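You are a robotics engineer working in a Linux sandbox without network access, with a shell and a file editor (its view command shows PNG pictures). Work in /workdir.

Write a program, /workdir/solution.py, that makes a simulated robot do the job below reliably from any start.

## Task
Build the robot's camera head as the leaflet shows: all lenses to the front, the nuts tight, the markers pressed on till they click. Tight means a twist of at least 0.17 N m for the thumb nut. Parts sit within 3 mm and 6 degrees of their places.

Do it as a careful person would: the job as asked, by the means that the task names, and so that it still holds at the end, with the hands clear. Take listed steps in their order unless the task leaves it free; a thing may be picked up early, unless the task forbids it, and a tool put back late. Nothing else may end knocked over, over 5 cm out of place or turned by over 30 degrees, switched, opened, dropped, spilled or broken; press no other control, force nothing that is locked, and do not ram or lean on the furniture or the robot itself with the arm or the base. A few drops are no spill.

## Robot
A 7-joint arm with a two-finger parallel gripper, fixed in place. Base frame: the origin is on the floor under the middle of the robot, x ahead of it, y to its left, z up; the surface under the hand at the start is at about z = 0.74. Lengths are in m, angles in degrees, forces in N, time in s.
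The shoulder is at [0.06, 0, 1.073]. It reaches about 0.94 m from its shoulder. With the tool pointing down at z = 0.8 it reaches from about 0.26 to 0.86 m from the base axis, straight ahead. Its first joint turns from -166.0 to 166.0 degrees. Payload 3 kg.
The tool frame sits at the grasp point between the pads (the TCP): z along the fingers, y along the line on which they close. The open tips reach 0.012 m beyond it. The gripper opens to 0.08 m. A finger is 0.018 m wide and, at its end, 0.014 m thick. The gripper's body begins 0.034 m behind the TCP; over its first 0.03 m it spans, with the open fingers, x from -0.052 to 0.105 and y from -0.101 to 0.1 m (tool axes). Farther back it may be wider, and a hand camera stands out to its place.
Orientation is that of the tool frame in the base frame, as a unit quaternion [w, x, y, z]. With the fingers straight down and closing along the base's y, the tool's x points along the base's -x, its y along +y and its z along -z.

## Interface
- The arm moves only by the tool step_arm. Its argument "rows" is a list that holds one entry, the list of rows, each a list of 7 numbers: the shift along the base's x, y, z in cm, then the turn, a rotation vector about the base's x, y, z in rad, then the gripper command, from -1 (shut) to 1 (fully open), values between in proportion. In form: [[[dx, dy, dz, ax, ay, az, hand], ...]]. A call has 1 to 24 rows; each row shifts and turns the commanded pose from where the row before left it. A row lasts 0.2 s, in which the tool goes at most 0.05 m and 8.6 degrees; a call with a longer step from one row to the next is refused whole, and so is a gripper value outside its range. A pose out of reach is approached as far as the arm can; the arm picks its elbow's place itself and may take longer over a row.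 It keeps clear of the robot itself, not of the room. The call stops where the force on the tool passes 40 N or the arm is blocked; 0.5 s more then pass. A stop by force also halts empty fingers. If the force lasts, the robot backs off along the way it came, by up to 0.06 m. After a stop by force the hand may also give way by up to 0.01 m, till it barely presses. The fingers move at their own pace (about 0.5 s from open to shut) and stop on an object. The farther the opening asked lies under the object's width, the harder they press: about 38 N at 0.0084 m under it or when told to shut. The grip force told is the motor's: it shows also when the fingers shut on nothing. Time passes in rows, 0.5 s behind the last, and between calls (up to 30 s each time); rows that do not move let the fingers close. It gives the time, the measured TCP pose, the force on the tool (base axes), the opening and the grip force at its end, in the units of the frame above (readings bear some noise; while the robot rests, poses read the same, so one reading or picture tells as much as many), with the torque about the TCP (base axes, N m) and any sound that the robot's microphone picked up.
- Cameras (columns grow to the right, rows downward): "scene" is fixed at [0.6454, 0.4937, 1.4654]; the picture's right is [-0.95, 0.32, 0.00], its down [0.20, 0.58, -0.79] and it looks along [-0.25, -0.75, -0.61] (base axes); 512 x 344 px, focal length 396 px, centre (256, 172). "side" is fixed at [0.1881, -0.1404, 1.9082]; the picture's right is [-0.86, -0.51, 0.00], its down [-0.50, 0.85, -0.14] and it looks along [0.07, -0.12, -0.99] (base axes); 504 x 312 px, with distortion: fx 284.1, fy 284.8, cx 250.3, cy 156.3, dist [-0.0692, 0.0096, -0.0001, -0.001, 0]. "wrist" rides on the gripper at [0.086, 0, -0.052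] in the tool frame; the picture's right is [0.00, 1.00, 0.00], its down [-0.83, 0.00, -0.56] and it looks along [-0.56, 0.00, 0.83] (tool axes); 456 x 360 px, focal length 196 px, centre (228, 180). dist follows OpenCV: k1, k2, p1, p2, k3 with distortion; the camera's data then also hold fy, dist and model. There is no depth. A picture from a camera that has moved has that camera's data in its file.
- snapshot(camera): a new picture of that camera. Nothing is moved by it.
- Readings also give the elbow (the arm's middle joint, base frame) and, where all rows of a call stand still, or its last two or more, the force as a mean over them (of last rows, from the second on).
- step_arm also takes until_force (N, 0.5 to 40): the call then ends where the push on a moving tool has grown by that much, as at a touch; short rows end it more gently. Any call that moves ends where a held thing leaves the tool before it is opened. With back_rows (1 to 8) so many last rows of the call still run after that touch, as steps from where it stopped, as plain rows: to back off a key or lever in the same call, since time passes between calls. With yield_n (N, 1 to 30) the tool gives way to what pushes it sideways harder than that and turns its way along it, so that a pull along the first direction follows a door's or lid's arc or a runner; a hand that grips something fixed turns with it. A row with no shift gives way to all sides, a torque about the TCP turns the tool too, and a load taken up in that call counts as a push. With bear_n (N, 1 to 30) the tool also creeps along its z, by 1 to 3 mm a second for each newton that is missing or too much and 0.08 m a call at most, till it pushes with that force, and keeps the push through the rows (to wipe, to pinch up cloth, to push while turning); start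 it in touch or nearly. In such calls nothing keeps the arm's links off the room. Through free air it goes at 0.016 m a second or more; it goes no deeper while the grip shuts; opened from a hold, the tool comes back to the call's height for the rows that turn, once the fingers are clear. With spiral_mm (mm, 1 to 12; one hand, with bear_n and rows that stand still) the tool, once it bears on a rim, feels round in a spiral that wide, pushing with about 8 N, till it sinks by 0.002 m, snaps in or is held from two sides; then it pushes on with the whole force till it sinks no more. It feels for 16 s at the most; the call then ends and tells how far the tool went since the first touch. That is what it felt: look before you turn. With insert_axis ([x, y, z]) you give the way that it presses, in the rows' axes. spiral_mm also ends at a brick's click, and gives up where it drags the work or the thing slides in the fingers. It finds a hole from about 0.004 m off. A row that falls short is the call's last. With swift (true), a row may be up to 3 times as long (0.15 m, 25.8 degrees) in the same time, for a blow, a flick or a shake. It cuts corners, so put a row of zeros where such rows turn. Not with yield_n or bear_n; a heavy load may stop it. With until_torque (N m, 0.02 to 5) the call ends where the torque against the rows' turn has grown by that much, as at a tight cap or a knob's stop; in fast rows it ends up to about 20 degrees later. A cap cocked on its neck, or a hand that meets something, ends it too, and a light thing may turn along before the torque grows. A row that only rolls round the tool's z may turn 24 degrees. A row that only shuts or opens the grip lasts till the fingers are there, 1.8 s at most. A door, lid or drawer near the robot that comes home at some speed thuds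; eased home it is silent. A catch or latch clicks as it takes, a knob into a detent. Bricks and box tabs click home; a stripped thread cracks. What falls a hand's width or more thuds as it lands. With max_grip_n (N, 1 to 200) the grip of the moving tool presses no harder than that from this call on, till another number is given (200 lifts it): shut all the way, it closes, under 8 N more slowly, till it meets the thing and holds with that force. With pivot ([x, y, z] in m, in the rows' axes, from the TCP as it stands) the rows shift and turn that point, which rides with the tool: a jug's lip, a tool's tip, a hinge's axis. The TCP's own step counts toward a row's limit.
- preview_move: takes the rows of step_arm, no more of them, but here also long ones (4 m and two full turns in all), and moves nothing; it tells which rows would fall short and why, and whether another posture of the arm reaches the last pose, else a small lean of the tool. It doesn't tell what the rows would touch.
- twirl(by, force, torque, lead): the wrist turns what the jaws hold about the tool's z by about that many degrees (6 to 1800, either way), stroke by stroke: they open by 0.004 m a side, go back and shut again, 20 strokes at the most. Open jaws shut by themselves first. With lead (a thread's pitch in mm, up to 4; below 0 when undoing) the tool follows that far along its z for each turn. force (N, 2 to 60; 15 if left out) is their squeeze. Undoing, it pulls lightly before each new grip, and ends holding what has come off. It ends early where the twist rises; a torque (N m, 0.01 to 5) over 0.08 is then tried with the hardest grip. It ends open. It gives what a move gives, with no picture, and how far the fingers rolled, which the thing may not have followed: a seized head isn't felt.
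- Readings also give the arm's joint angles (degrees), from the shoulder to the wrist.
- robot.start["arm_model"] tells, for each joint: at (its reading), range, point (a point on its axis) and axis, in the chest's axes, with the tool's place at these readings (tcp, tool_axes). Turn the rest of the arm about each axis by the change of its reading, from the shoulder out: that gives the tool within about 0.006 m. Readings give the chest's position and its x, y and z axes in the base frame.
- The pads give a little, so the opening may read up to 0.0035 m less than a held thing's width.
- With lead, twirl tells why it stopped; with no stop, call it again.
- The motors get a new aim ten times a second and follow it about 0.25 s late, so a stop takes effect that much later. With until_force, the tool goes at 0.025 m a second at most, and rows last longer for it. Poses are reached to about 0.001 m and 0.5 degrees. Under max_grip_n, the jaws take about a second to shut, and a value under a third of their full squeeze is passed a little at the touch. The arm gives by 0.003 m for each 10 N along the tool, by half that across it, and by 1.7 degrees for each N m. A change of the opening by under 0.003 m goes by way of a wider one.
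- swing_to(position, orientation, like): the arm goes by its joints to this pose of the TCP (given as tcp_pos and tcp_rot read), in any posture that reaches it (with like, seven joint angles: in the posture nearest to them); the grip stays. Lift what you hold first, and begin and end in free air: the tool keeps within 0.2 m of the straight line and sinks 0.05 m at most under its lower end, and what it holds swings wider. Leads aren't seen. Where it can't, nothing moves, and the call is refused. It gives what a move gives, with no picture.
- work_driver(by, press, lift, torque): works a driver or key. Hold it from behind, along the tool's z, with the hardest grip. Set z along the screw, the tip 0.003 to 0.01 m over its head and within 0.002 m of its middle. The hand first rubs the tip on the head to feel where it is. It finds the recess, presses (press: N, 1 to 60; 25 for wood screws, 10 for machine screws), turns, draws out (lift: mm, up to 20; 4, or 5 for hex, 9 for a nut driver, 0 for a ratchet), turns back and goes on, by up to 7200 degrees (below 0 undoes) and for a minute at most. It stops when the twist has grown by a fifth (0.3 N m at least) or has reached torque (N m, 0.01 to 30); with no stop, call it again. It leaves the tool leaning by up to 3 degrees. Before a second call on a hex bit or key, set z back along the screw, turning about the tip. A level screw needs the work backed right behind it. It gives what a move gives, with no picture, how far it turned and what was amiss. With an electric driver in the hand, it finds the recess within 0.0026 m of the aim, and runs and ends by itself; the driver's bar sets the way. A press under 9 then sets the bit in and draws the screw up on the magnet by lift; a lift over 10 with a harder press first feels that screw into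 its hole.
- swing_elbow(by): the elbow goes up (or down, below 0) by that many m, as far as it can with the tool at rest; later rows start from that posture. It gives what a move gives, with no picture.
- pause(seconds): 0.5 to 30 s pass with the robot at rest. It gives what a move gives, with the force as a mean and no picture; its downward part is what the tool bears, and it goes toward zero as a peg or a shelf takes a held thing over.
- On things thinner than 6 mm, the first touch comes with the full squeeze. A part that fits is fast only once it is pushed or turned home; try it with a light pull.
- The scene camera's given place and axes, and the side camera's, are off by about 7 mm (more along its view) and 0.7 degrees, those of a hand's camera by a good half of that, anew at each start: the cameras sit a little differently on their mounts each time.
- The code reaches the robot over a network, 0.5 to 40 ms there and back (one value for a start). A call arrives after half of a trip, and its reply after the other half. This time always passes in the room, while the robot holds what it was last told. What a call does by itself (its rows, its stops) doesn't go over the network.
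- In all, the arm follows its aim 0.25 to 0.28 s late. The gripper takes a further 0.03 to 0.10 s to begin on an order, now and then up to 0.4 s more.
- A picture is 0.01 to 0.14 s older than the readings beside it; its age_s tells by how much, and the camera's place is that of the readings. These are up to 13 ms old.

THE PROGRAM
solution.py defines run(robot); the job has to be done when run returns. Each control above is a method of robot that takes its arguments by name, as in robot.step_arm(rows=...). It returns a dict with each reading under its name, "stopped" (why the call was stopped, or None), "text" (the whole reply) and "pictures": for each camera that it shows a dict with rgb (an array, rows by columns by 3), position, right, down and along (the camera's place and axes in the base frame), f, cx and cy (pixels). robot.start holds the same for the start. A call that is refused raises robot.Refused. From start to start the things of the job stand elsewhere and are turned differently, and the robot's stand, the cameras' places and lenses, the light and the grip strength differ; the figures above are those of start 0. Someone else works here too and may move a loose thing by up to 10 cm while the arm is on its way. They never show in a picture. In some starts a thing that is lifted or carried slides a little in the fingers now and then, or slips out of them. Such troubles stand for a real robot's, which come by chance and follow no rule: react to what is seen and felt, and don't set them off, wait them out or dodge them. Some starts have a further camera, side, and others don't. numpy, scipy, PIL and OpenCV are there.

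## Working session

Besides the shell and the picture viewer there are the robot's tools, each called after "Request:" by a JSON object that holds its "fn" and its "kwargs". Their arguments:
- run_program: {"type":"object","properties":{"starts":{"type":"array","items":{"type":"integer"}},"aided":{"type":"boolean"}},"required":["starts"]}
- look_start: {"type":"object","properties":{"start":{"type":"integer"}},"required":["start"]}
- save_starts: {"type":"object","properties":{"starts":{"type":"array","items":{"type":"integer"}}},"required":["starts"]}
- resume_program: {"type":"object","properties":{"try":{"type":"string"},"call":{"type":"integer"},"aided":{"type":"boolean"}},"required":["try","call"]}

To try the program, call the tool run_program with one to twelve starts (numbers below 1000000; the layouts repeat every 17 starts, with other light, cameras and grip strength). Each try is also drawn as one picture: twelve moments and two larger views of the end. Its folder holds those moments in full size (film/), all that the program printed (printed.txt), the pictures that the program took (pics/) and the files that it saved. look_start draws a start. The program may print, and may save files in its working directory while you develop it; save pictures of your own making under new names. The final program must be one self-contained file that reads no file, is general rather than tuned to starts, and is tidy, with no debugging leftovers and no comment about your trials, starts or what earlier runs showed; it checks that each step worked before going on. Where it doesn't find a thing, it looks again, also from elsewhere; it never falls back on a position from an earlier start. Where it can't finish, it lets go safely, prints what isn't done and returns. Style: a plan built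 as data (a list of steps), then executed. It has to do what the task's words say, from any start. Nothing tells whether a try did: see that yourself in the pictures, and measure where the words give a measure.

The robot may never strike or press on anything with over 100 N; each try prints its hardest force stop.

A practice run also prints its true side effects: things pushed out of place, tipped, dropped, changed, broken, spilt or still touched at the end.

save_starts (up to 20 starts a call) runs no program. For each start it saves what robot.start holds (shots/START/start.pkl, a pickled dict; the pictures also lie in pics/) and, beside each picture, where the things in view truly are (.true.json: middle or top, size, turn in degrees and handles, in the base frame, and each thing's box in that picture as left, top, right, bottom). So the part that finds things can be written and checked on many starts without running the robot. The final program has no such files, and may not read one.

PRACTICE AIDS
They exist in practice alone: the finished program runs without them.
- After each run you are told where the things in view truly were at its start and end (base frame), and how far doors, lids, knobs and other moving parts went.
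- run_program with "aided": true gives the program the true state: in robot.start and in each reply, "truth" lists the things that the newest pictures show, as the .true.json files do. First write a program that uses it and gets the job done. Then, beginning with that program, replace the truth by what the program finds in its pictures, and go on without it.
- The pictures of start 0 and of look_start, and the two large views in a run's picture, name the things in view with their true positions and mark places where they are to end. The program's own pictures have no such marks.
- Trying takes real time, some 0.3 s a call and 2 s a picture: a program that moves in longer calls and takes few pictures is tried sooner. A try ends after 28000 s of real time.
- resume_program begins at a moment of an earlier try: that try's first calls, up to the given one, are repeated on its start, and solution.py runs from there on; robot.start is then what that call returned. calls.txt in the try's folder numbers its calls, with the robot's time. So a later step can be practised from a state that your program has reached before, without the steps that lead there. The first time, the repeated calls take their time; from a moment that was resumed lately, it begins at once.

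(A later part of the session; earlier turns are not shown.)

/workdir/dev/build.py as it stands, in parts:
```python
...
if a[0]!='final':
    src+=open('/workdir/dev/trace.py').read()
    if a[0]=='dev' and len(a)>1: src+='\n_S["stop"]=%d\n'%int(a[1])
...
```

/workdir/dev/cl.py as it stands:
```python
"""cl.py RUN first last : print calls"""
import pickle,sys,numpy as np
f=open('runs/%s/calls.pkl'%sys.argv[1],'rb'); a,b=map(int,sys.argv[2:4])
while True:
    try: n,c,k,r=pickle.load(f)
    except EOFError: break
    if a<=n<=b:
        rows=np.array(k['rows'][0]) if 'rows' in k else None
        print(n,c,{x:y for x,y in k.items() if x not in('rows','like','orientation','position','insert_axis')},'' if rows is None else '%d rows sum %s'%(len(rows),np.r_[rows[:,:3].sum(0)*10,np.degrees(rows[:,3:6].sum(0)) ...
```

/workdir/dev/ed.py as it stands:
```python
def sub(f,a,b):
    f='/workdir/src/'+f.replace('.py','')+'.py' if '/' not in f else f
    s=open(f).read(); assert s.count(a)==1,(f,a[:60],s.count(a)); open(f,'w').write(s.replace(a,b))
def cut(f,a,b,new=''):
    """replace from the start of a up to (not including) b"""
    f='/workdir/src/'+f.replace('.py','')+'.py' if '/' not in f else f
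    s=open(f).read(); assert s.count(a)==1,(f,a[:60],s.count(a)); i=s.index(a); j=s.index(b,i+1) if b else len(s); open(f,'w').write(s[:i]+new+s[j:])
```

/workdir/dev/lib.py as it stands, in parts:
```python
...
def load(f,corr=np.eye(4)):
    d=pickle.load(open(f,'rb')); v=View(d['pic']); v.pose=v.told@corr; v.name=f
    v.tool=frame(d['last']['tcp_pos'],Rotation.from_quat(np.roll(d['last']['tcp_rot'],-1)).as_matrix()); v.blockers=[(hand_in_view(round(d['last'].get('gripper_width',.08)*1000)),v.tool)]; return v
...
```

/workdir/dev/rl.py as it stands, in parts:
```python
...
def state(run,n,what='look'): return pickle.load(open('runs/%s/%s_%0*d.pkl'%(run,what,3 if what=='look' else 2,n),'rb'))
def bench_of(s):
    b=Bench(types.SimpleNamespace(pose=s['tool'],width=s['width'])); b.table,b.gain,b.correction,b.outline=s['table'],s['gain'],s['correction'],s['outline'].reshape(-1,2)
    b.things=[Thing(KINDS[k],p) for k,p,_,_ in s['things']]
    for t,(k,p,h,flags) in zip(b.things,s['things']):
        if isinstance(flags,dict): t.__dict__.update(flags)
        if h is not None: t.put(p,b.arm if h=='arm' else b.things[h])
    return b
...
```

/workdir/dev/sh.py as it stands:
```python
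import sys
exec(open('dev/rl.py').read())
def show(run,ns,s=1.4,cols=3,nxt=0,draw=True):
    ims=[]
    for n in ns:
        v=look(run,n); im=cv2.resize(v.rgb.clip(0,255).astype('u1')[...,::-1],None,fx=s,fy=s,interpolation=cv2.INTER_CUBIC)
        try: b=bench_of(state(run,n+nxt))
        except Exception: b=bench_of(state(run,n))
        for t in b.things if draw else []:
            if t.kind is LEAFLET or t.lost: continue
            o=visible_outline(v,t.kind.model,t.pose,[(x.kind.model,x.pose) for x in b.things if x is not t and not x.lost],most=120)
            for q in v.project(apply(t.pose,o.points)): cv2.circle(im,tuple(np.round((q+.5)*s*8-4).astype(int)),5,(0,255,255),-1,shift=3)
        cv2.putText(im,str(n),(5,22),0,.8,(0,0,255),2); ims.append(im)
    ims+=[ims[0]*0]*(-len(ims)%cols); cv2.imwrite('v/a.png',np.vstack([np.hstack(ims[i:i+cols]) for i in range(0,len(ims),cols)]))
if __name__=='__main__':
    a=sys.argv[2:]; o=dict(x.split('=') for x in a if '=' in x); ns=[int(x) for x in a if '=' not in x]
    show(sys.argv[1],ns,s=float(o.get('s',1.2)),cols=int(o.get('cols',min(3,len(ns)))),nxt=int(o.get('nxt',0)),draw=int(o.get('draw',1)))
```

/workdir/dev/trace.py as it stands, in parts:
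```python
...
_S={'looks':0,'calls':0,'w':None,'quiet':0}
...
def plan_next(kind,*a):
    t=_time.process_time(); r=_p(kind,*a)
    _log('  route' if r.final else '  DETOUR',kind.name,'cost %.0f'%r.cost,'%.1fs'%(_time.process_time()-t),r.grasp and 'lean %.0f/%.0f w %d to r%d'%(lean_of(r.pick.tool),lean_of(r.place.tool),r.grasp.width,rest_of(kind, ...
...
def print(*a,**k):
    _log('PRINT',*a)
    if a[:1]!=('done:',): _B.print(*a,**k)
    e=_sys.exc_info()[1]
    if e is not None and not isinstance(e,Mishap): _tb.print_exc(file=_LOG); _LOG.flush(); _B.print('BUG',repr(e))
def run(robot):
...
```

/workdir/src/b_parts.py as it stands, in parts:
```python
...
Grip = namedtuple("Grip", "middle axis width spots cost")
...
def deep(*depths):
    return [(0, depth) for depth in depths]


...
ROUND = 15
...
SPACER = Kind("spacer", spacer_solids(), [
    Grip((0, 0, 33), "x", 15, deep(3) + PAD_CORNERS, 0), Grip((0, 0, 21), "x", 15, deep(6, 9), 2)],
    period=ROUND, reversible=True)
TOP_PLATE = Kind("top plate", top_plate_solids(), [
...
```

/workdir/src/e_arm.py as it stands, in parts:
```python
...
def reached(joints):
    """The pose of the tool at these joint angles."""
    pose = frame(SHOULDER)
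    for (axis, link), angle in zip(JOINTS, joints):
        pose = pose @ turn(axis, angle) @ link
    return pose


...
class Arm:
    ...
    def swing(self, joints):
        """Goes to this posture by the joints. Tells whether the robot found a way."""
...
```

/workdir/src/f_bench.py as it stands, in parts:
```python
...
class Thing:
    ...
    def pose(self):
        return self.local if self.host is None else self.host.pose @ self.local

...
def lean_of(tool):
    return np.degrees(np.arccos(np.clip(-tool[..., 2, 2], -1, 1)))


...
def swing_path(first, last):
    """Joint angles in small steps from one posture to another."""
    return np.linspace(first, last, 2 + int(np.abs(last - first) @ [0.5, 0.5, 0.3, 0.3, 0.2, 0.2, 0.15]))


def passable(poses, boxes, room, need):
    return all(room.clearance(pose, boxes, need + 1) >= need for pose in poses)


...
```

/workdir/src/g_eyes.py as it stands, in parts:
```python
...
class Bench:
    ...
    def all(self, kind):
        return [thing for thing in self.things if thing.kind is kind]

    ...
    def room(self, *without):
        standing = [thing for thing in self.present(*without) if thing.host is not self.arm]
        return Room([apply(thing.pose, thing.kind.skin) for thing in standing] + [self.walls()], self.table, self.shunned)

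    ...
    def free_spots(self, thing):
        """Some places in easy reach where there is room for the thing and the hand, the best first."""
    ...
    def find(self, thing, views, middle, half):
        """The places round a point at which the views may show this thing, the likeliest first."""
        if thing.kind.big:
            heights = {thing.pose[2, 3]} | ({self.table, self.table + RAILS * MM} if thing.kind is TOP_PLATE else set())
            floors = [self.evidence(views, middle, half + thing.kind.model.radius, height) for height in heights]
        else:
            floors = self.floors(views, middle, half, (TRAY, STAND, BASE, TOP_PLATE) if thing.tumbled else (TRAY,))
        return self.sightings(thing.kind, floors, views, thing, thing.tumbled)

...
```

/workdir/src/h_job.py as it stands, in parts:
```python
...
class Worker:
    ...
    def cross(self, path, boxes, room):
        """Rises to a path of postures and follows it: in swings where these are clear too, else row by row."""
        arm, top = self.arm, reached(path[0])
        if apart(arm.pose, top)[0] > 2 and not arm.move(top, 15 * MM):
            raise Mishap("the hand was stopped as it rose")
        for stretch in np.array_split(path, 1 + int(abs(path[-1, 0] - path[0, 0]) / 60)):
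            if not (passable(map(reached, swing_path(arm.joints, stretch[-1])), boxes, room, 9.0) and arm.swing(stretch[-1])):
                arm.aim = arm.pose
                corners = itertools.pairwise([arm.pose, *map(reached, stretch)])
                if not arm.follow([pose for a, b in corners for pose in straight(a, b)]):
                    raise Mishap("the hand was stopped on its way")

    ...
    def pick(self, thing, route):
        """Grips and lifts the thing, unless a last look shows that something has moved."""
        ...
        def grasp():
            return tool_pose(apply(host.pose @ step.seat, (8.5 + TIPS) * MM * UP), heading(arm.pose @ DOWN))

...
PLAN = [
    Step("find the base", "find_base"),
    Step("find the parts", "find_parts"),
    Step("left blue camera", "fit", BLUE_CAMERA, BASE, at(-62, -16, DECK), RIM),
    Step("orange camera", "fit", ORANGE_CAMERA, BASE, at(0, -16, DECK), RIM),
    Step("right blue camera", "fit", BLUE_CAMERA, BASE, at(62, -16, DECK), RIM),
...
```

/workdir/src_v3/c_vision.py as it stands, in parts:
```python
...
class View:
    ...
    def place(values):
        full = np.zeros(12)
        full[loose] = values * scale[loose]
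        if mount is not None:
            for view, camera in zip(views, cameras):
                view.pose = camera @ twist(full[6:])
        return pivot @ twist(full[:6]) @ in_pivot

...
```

```bash
cd /workdir && python dev/cl.py 028_start0 497 506 | cut -c1-230; grep -n "ways\|view\|stopped" runs/028_start0/log.txt | tail -12 | cut -c1-200; python - <<'E'
exec(open('dev/sh.py').read().split("if __name__")[0])
show('028_start0',[107,108,110,111],s=1.1,cols=4); a=cv2.imread('v/a.png'); show('028_start15',[110,111,113,114],s=1.1,cols=4); b=cv2.imread('v/a.png'); cv2.imwrite('v/a.png',np.vstack([a,b]))
E
```

```text
498 step_arm {'until_force': 20} 6 rows sum [0.0, 0.0, 25.0, 0.0, 0.0, 0.0] | t 1142.1 [322.9, -284.0, 882.5] J [-27, -7, -20, 161, 32, 20, -90] -90.1 F [0.3, 1.0, -0.2] Tz 0.02 w 5.8 
499 swing_to {}  | t 1147.8 [414.8, -356.0, 875.5] J [11, 21, -52, 134, 3, 37, 105] 105.1 F [-0.6, -0.9, -0.4] Tz 0.02 w 5.8 
500 step_arm {'until_force': 8} 4 rows sum [-78.1, 77.7, -17.9, 0.0, 0.1, -0.0] | t 1152.8 [336.1, -278.5, 858.1] J [44, 12, -82, 155, -5, 28, 113] 112.9 F [-0.4, 0.1, 0.6] Tz 0.03 w 5.8 
502 step_arm {} 3 rows sum [-0.0, -0.0, 42.3, -0.0, 0.0, 0.0] | t 1154.5 [336.4, -278.8, 899.6] J [67, 20, -103, 154, 10, 36, 101] 100.7 F [-0.4, 0.4, -0.5] Tz -0.02 w 5.8 
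503 swing_to {}  | t 1157.0 [307.3, -356.2, 857.5] J [18, 14, -66, 153, 16, 18, 54] 53.5 F [-1.0, 0.8, 4.9] Tz -0.01 w 5.7 the force on the tool passed i
504 step_arm {'until_force': 20} 6 rows sum [0.0, 0.0, 25.0, 0.0, 0.0, 0.0] | t 1158.7 [308.0, -356.0, 881.9] J [36, 11, -86, 153, 9, 21, 58] 58.0 F [-0.4, -0.1, 0.4] Tz 0.01 w 5.8 
505 step_arm {} 2 rows sum [0.0, -0.0, 18.5, -0.0, -0.0, 0.0] | t 1159.9 [308.0, -355.0, 900.5] J [51, 12, -101, 153, 10, 25, 57] 56.7 F [0.3, -0.1, 0.0] Tz 0.0 w 5.8 
506 swing_to {}  | t 1165.5 [336.3, -278.3, 900.3] J [-107, -16, 69, 155, 0, 36, 108] 107.8 F [0.1, 0.6, 0.1] Tz 0.0 w 5.8 
292: 501 1152.8   ways spacer [125] 0.2s q 0.87 e 36 r1 [334.5 -261.4 747.3|89.8 0.0 -12.0] d [-0.6 -0.7 -0.3|-0.9 0.5 -0.0] | next [(-28, 1), (-32, 0)]
293: 503 1154.5   CALL swing_to {} | stops so far: 1, the hardest at 40 N stopped: the force on the tool passed its limit at 40 N (the readings are from after the stop) F [-1.0, 0.8, 4.9] T [0.01, -0.
294: 503 1157.0 MISHAP the arm was stopped in a swing
295: 503 1157.0 PRINT setback at front right spacer: the arm was stopped in a swing
304: 508 1167.7   ways spacer [126] 0.2s q 0.14 e -15 r1 [315.9 -278.7 747.8|90.0 0.0 80.9] d [-14.5 0.5 20.8|177.0 87.0 177.0] | next [(-28, 0), (-28, 1)]
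305: 513 1178.1   ways spacer [126, 127] 1.8s q 0.54 e 34 r1 [317.6 -303.0 746.2|88.3 74.8 176.8] d [-23.7 -1.6 5.5|-97.8 15.2 -91.6] | next [(-36, 1), (-41, 1)]
306: 517 1186.2   ways spacer [126, 127, 128] 2.4s q 0.53 e 43 r1 [317.7 -302.0 745.8|76.1 74.4 166.1] d [0.4 -0.2 0.9|-1.9 -2.9 0.0] | next [(-97, 1), (-111, 0)]
307: 517 1186.2   review lost: []
312: 521 1220.1   ways spacer [129] 0.2s q 0.64 e 29 r1 [318.1 -261.1 745.3|88.3 0.0 0.6] d [3.0 -0.8 40.8|174.6 -1.1 -105.1] | next [(-15, 0), (-36, 1)]
313: 525 1226.0   ways spacer [129, 130] 1.9s q 0.73 e 68 r1 [319.1 -260.2 747.6|91.2 -65.1 -1.5] d [0.9 2.4 -0.8|0.1 -2.5 65.1] | next [(-45, 0), (-54, 1)]
314: 529 1233.4   ways spacer [129, 130, 131] 2.2s q 0.73 e 103 r1 [319.1 -260.2 747.6|91.2 -58.8 -1.5] d [-0.0 -0.0 -0.0|-0.1 -0.1 -6.3] | next [(-91, 0), (-99, 1)]
315: 529 1233.4   review lost: []
```

View /workdir/v/a.png

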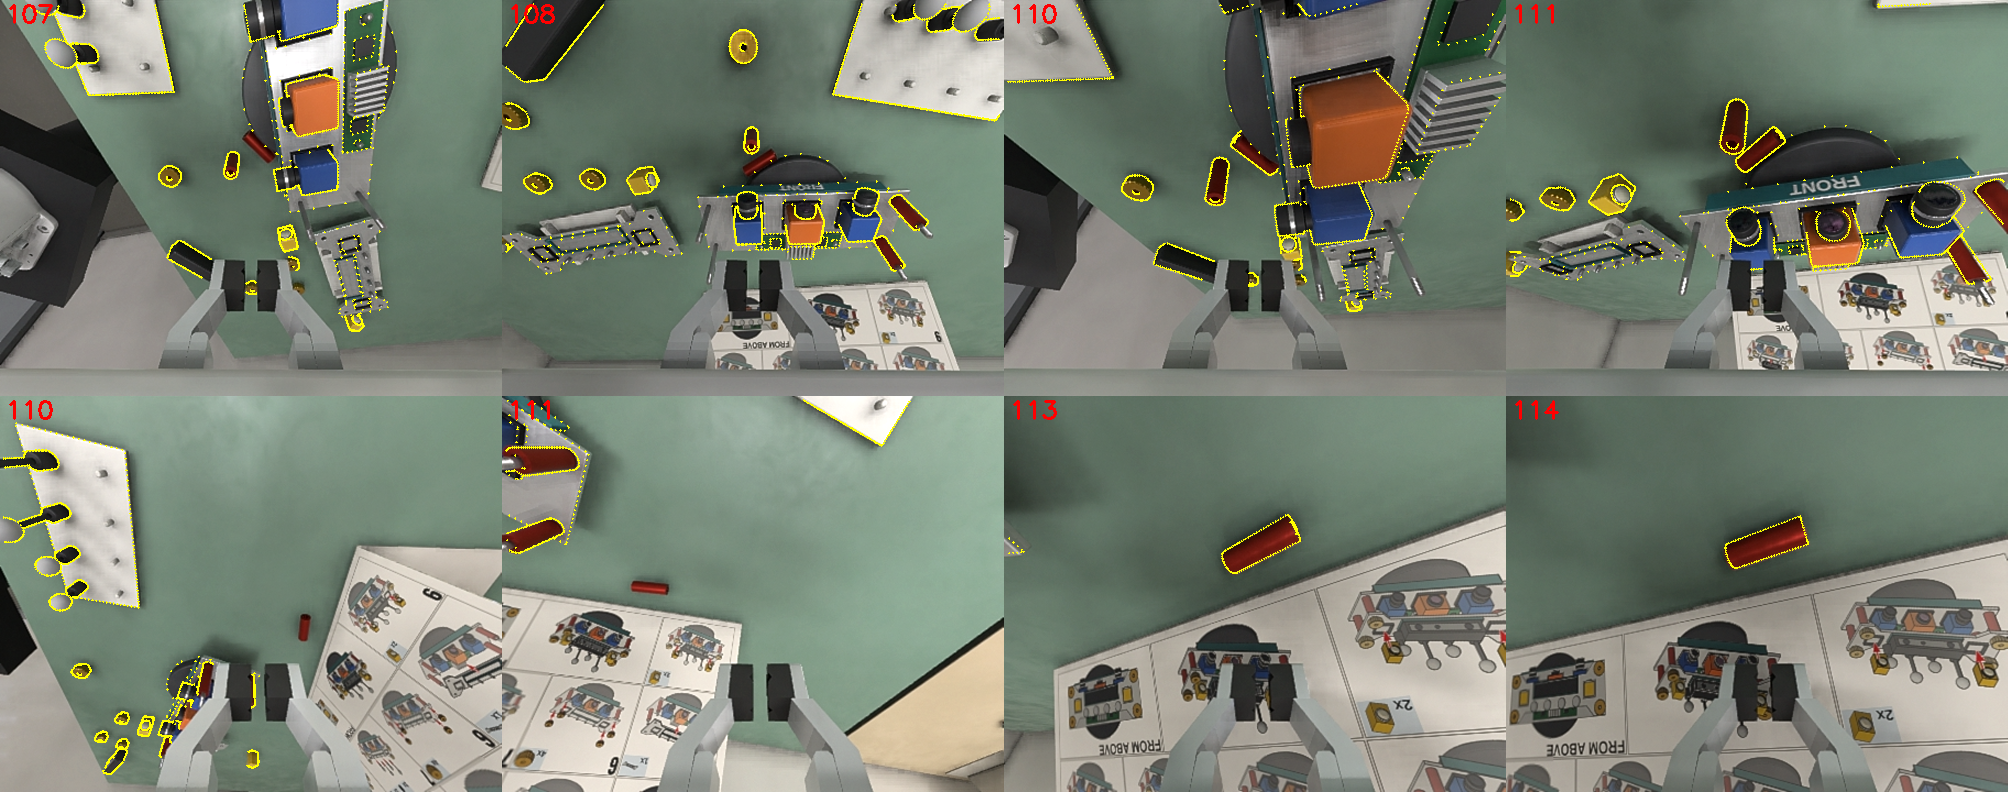

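```bash
cd /workdir && cat > /tmp/t.py <<'E'
exec(open('dev/rl.py').read())
def calls(run):
    f=open('runs/%s/calls.pkl'%run,'rb'); C=[]
    while True:
        try: C.append(pickle.load(f))
        except EOFError: return C
C=calls('028_start0'); np.set_printoptions(suppress=True,linewidth=200)
for i,(n,c,k,r) in enumerate(C):
    if c=='swing_to' and 490<=n<=506: print(n,np.round(C[i-1][3]['joint angles']),'like',np.round(k['like']),'got',np.round(r['joint angles']),np.round(k['position'],3),'%.1fs'%(r['clock']-C[i-1][3]['clock']))
    if n==503:
        for j in swing_path(np.array(C[i-1][3]['joint angles']),np.array(k['like']))[::8]: print('   ',j.round(),(reached(j)[:3,3]*1e3).round(),round(lean_of(reached(j))))
# how often does the posture reached differ from the one asked, and how far are the two paths apart
import glob
D=[]
for d in sorted(glob.glob('runs/02[68]_*')):
    C=calls(d[5:])
    for i,(n,c,k,r) in enumerate(C):
        if c=='swing_to' and i and not r['stopped']:
            a,l,g=np.array(C[i-1][3]['joint angles']),np.array(k['like']),np.array(r['joint angles'])
            A=np.array([reached(a+(l-a)*s)[:3,3] for s in np.linspace(0,1,9)]); B=np.array([reached(a+(g-a)*s)[:3,3] for s in np.linspace(0,1,9)])
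            D.append((np.abs(l-g).max(),np.linalg.norm(A-B,axis=1).max()*1e3,(A-B)[:,2].max()*1e3,abs(a[2]),np.abs(a-l)[[0,2]].max()))
            if D[-1][1]>12: print(d[5:],n,a.round(),l.round(),g.round(),np.round(D[-1]))
D=np.array(D); print(len(D),np.percentile(D,[50,90,99,100],axis=0).round(1))
E
python /tmp/t.py
```

```text
490 [ 11.  31. -53. 124.  15.  42.  96.] like [-39.   9.  -6. 146.  -4.  22.  64.] got [-39.   9.  -5. 146.  -5.  22.  64.] [ 0.394 -0.328  0.859] 2.2s
491 [-39.   9.  -5. 146.  -5.  22.  64.] like [-71.  -6.  25. 168.  -7.   3.  18.] got [-70.  -6.  23. 168.  -8.   3.  19.] [ 0.326 -0.276  0.875] 1.8s
495 [-73.  -6.  28. 168.  -4.   3.  16.] like [-25.  -5. -22. 161.  35.  19. -93.] got [-27.  -5. -20. 161.  35.  20. -93.] [ 0.323 -0.284  0.875] 3.3s
499 [-27.  -7. -20. 161.  32.  20. -90.] like [ 10.  21. -51. 134.   2.  37. 106.] got [ 11.  21. -52. 134.   3.  37. 105.] [ 0.414 -0.357  0.875] 5.7s
503 [  67.   20. -103.  154.   10.   36.  101.] like [-59. -12.  14. 168.  -3.   9.  16.] got [ 18.  14. -66. 153.  16.  18.  54.] [ 0.326 -0.276  0.9  ] 2.5s
    [  67.   20. -103.  154.   10.   36.  101.] [ 336. -279.  899.] 15
    [ 60.  19. -97. 155.   9.  34.  96.] [ 326. -276.  879.] 15
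    [ 52.  17. -90. 156.   9.  33.  91.] [ 317. -271.  861.] 15
    [ 45.  15. -83. 157.   8.  31.  86.] [ 310. -265.  846.] 14
    [ 38.  13. -76. 158.   7.  30.  81.] [ 306. -258.  834.] 14
    [ 31.  11. -70. 158.   6.  28.  76.] [ 304. -252.  826.] 13
    [ 23.   9. -63. 159.   5.  27.  71.] [ 305. -246.  820.] 12
    [ 16.   8. -56. 160.   5.  25.  67.] [ 306. -241.  818.] 10
    [  9.   6. -49. 161.   4.  23.  62.] [ 310. -237.  819.] 8
    [  2.   4. -43. 162.   3.  22.  57.] [ 314. -235.  822.] 6
    [ -5.   2. -36. 162.   2.  20.  52.] [ 318. -235.  827.] 4
    [-13.   0. -29. 163.   2.  19.  47.] [ 323. -237.  835.] 2
    [-20.  -2. -23. 164.   1.  17.  42.] [ 327. -240.  844.] 1
    [-27.  -4. -16. 165.  -0.  15.  37.] [ 330. -245.  854.] 3
    [-34.  -5.  -9. 166.  -1.  14.  32.] [ 331. -251.  865.] 6
    [-42.  -7.  -2. 166.  -2.  12.  28.] [ 332. -258.  876.] 9
    [-49.  -9.   4. 167.  -2.  11.  23.] [ 330. -265.  887.] 11
    [-56. -11.  11. 168.  -3.   9.  18.] [ 328. -273.  897.] 14
506 [  51.   12. -101.  153.   10.   25.   57.] like [-107.  -16.   70.  155.    1.   36.  107.] got [-107.  -16.   69.  155.    0.   36.  108.] [ 0.336 -0.278  0.9  ] 5.6s
2206 [[  1.4   0.9   0.    2.4  18.7]
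 [  3.9   1.6   0.7  19.1  41.3]
 [ 12.8   3.5   1.3  44.6  58.6]
 [ 44.4   7.8   6.3 115.1 170.3]]
```

```bash
cd /workdir && python - <<'E'
exec(open('dev/ed.py').read())
sub('g_eyes','views, thing, thing.tumbled)','views, thing, thing.tumbled and not thing.kind.big)')
cut('h_job','        for stretch in np.array_split(path','                arm.aim = arm.pose\n                corners','''        for stretch in legs(path):
            way = swing_path(arm.joints, stretch[-1])
            if not (passable(map(reached, way), boxes, room, 9.0) and all(arm.swing(leg[-1]) for leg in legs(way))):
''')
sub('f_bench','''def passable(''','''def legs(path):
    """The path in pieces so short that the robot swings through each on the direct way."""
    return np.array_split(path, 1 + int(np.abs(path[-1] - path[0])[[0, 2]].max() / 60))


def passable(''')
sub('b_parts','''Grip((0, 0, 21), "x", 15, deep(6, 9), 2)],
    period=ROUND, reversible=True)''','''Grip((0, 0, 21), "x", 15, deep(6, 9), 2),
    Grip((0, 0, 21), "z", 42, deep(7, 9), 2)], period=ROUND, reversible=True)''')
sub('dev/trace.py','''    if a[:1]!=('done:',): _B.print(*a,**k)
''','''    if a[:1]==('NOT DONE:',): _B.print('NOT DONE',a[1][:25])
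''')
sub('dev/trace.py',"_B.print('BUG',repr(e))","_S.get('bug')==repr(e) or _B.print('BUG',repr(e)); _S['bug']=repr(e)")
E
cat > dev/t35.py <<'E'
"""plan for the tumbled thing at a look: t35.py RUN look"""
exec(open('dev/rl.py').read())
def ps(p):
    r=Rotation.from_matrix(p[:3,:3]).as_euler('xyz',degrees=True); return '[%.0f %.0f %.0f|%.0f %.0f %.0f]'%(*(p[:3,3]*1e3),*r)
def plan(b,t,*without):
    step=next(s for s in PLAN if s.action=='fit' and s.kind is t.kind and s.name not in [n for x in b.things for n in x.steps]); seat=b.all(step.host)[0].pose@step.seat@step.tilt
    t0=time.time(); r=plan_next(t.kind,t.pose,seat,b.room(t,*without),b.free_spots(t)); print(t.kind.name,ps(t.pose),'cost %.0f'%r.cost,r.final,r.grasp and (r.grasp.width,ps(r.pick.tool),ps(r.place.tool)),'%.0fs'%(time.time()-t0))
if __name__=='__main__':
    b=bench_of(state(sys.argv[1],int(sys.argv[2]))); t=[t for t in b.things if t.tumbled][0]; plan(b,t)
    if len(sys.argv)>3: plan(b,t,*[o for o in b.things if o is not t and o.host is None and not o.kind.big])
E
python dev/t35.py 028_start15 115; python dev/t35.py 028_start0 112 1;  python dev/t35.py 028_start0 131 1
```

```text
spacer [650 72 746|-89 3 16] cost 61 False (42, '[645 92 755|179 -0 -164]', '[531 283 757|180 3 -119]') 22s
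spacer [335 -263 748|92 -71 -14] cost inf False None 56s
spacer [335 -263 748|92 -71 -14] cost inf False None 56s
spacer [319 -260 748|91 -65 -2] cost inf False None 67s
spacer [319 -260 748|91 -65 -2] cost inf False None 63s
```

```bash
cd /workdir && wc -l src/*.py && ls && cat dev/build.py && cat dev/x4.py
```

```text
   208 src/a_geometry.py
   188 src/b_parts.py
   219 src/c_vision.py
   194 src/d_search.py
   169 src/e_arm.py
   377 src/f_bench.py
   295 src/g_eyes.py
   554 src/h_job.py
  2204 total
dev
pics
runs
shots
solution.py
src
src_v1
src_v2
src_v3
start0
v
"""build.py final | dev [stop_step] [extra.py] | resume RUN step_NN|look_NNN [stop_step] [extra.py]"""
import sys,glob,pickle,base64,zlib
src=''.join(open(f).read() for f in sorted(glob.glob('/workdir/src/*.py')))
a=sys.argv[1:]
extra=''.join(open(x).read() for x in a if x.endswith('.py')); a=[x for x in a if not x.endswith('.py')]
if a[0]!='final':
    src+=open('/workdir/dev/trace.py').read()
    if a[0]=='dev' and len(a)>1: src+='\n_S["stop"]=%d\n'%int(a[1])
    if a[0]=='resume':
        s=pickle.load(open('/workdir/runs/%s/%s.pkl'%(a[1],a[2]),'rb')); s.pop('png',0); s.pop('truth',0)
        src+='\n_S["resume"]=_pk.loads(_zl.decompress(_b64.b64decode(%r)))\n_S["stop"]=%d\nBench.learn_table_=Bench.learn_table\nBench.learn_table=lambda b,v:b.learn_table_(v) if v else None\n'%(base64.b64encode(zlib.compress(pickle.dumps(s))).decode(),int(a[3]) if len(a)>3 else 99)
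        src=src.replace('[View(robot.start["pictures"]["scene"])]','[]')
        print('resume at call',s['calls'])
    src+=extra
open('/workdir/solution.py','w').write(src); compile(src,'solution.py','exec'); print(len(src.split('\n')),'lines')

# stress: let things fall on the way; no tightening
_R=np.random.default_rng(int(_time.time()*1000)%2**31); _D={'n':Counter()}
_P={'circuit board':1.,'top plate':1.,'depth sensor':.5}; _PDEF=.2
_cross=Worker.cross
def _c(w,path,boxes,room):
    t=w.held
    if t and not t.tumbled and _R.random()<_P.get(t.kind.name,_PDEF) and not _D.get(id(t)):
        _D[id(t)]=1; arm=w.arm; arm.aim=arm.pose
        rise=straight(arm.pose,reached(path[0]),15*MM); way=[p for a,b in itertools.pairwise([rise[-1],*map(reached,path[::4])]) for p in straight(a,b,45*MM)]
        k=_R.integers(len(rise)) if _R.random()<.3 else len(rise)+_R.integers(max(1,len(way)))
        P=rise+way; arm.follow(P[:k]) if k else None
        arm.opening=arm.width+8; arm.follow(P[k:k+2] or [arm.aim]); _log('DEVDROP',t.kind.name,_ps(t.pose),'row',k,'of',len(rise),len(P))
        arm.follow([arm.aim]*2); arm.grip(0); raise Mishap('dev: still held')
    _D[id(t)]=1
    _cross(w,path,boxes,room)
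Worker.cross=_c
def _t(w,step): w.fitted(step)[0].steps.append(step.name)
Worker.tighten=_t
Marker: reply has 'heard: snap' (<=8N, last 1mm); ball grip pivots if pressed on pin top at 25N -> seat gently first. Thing.put must re-orthonormalise. pics/ of runs<=019 lost in restart; trace now stores pictures in look_NNN.pkl
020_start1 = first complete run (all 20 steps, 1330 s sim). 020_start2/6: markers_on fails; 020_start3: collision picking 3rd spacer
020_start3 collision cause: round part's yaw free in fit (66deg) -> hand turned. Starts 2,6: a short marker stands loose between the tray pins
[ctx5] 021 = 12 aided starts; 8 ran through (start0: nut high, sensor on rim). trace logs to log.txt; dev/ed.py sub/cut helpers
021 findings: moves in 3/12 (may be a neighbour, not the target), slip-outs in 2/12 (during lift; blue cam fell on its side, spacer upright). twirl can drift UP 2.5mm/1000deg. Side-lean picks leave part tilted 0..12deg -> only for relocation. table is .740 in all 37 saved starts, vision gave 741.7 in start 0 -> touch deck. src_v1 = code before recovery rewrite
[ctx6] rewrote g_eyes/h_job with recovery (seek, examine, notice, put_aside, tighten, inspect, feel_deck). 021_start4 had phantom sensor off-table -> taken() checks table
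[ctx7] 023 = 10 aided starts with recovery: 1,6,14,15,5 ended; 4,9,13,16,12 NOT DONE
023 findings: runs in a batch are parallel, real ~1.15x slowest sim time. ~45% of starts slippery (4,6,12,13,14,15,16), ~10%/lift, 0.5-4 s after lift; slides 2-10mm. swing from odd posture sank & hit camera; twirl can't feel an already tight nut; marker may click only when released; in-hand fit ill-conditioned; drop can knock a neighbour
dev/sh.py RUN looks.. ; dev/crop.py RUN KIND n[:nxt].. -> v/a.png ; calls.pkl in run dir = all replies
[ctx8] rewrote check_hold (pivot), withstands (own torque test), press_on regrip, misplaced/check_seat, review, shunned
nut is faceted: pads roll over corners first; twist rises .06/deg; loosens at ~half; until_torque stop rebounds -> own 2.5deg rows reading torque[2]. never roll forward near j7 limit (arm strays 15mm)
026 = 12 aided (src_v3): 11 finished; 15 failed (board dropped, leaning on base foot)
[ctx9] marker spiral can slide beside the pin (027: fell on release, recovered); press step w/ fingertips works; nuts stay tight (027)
```

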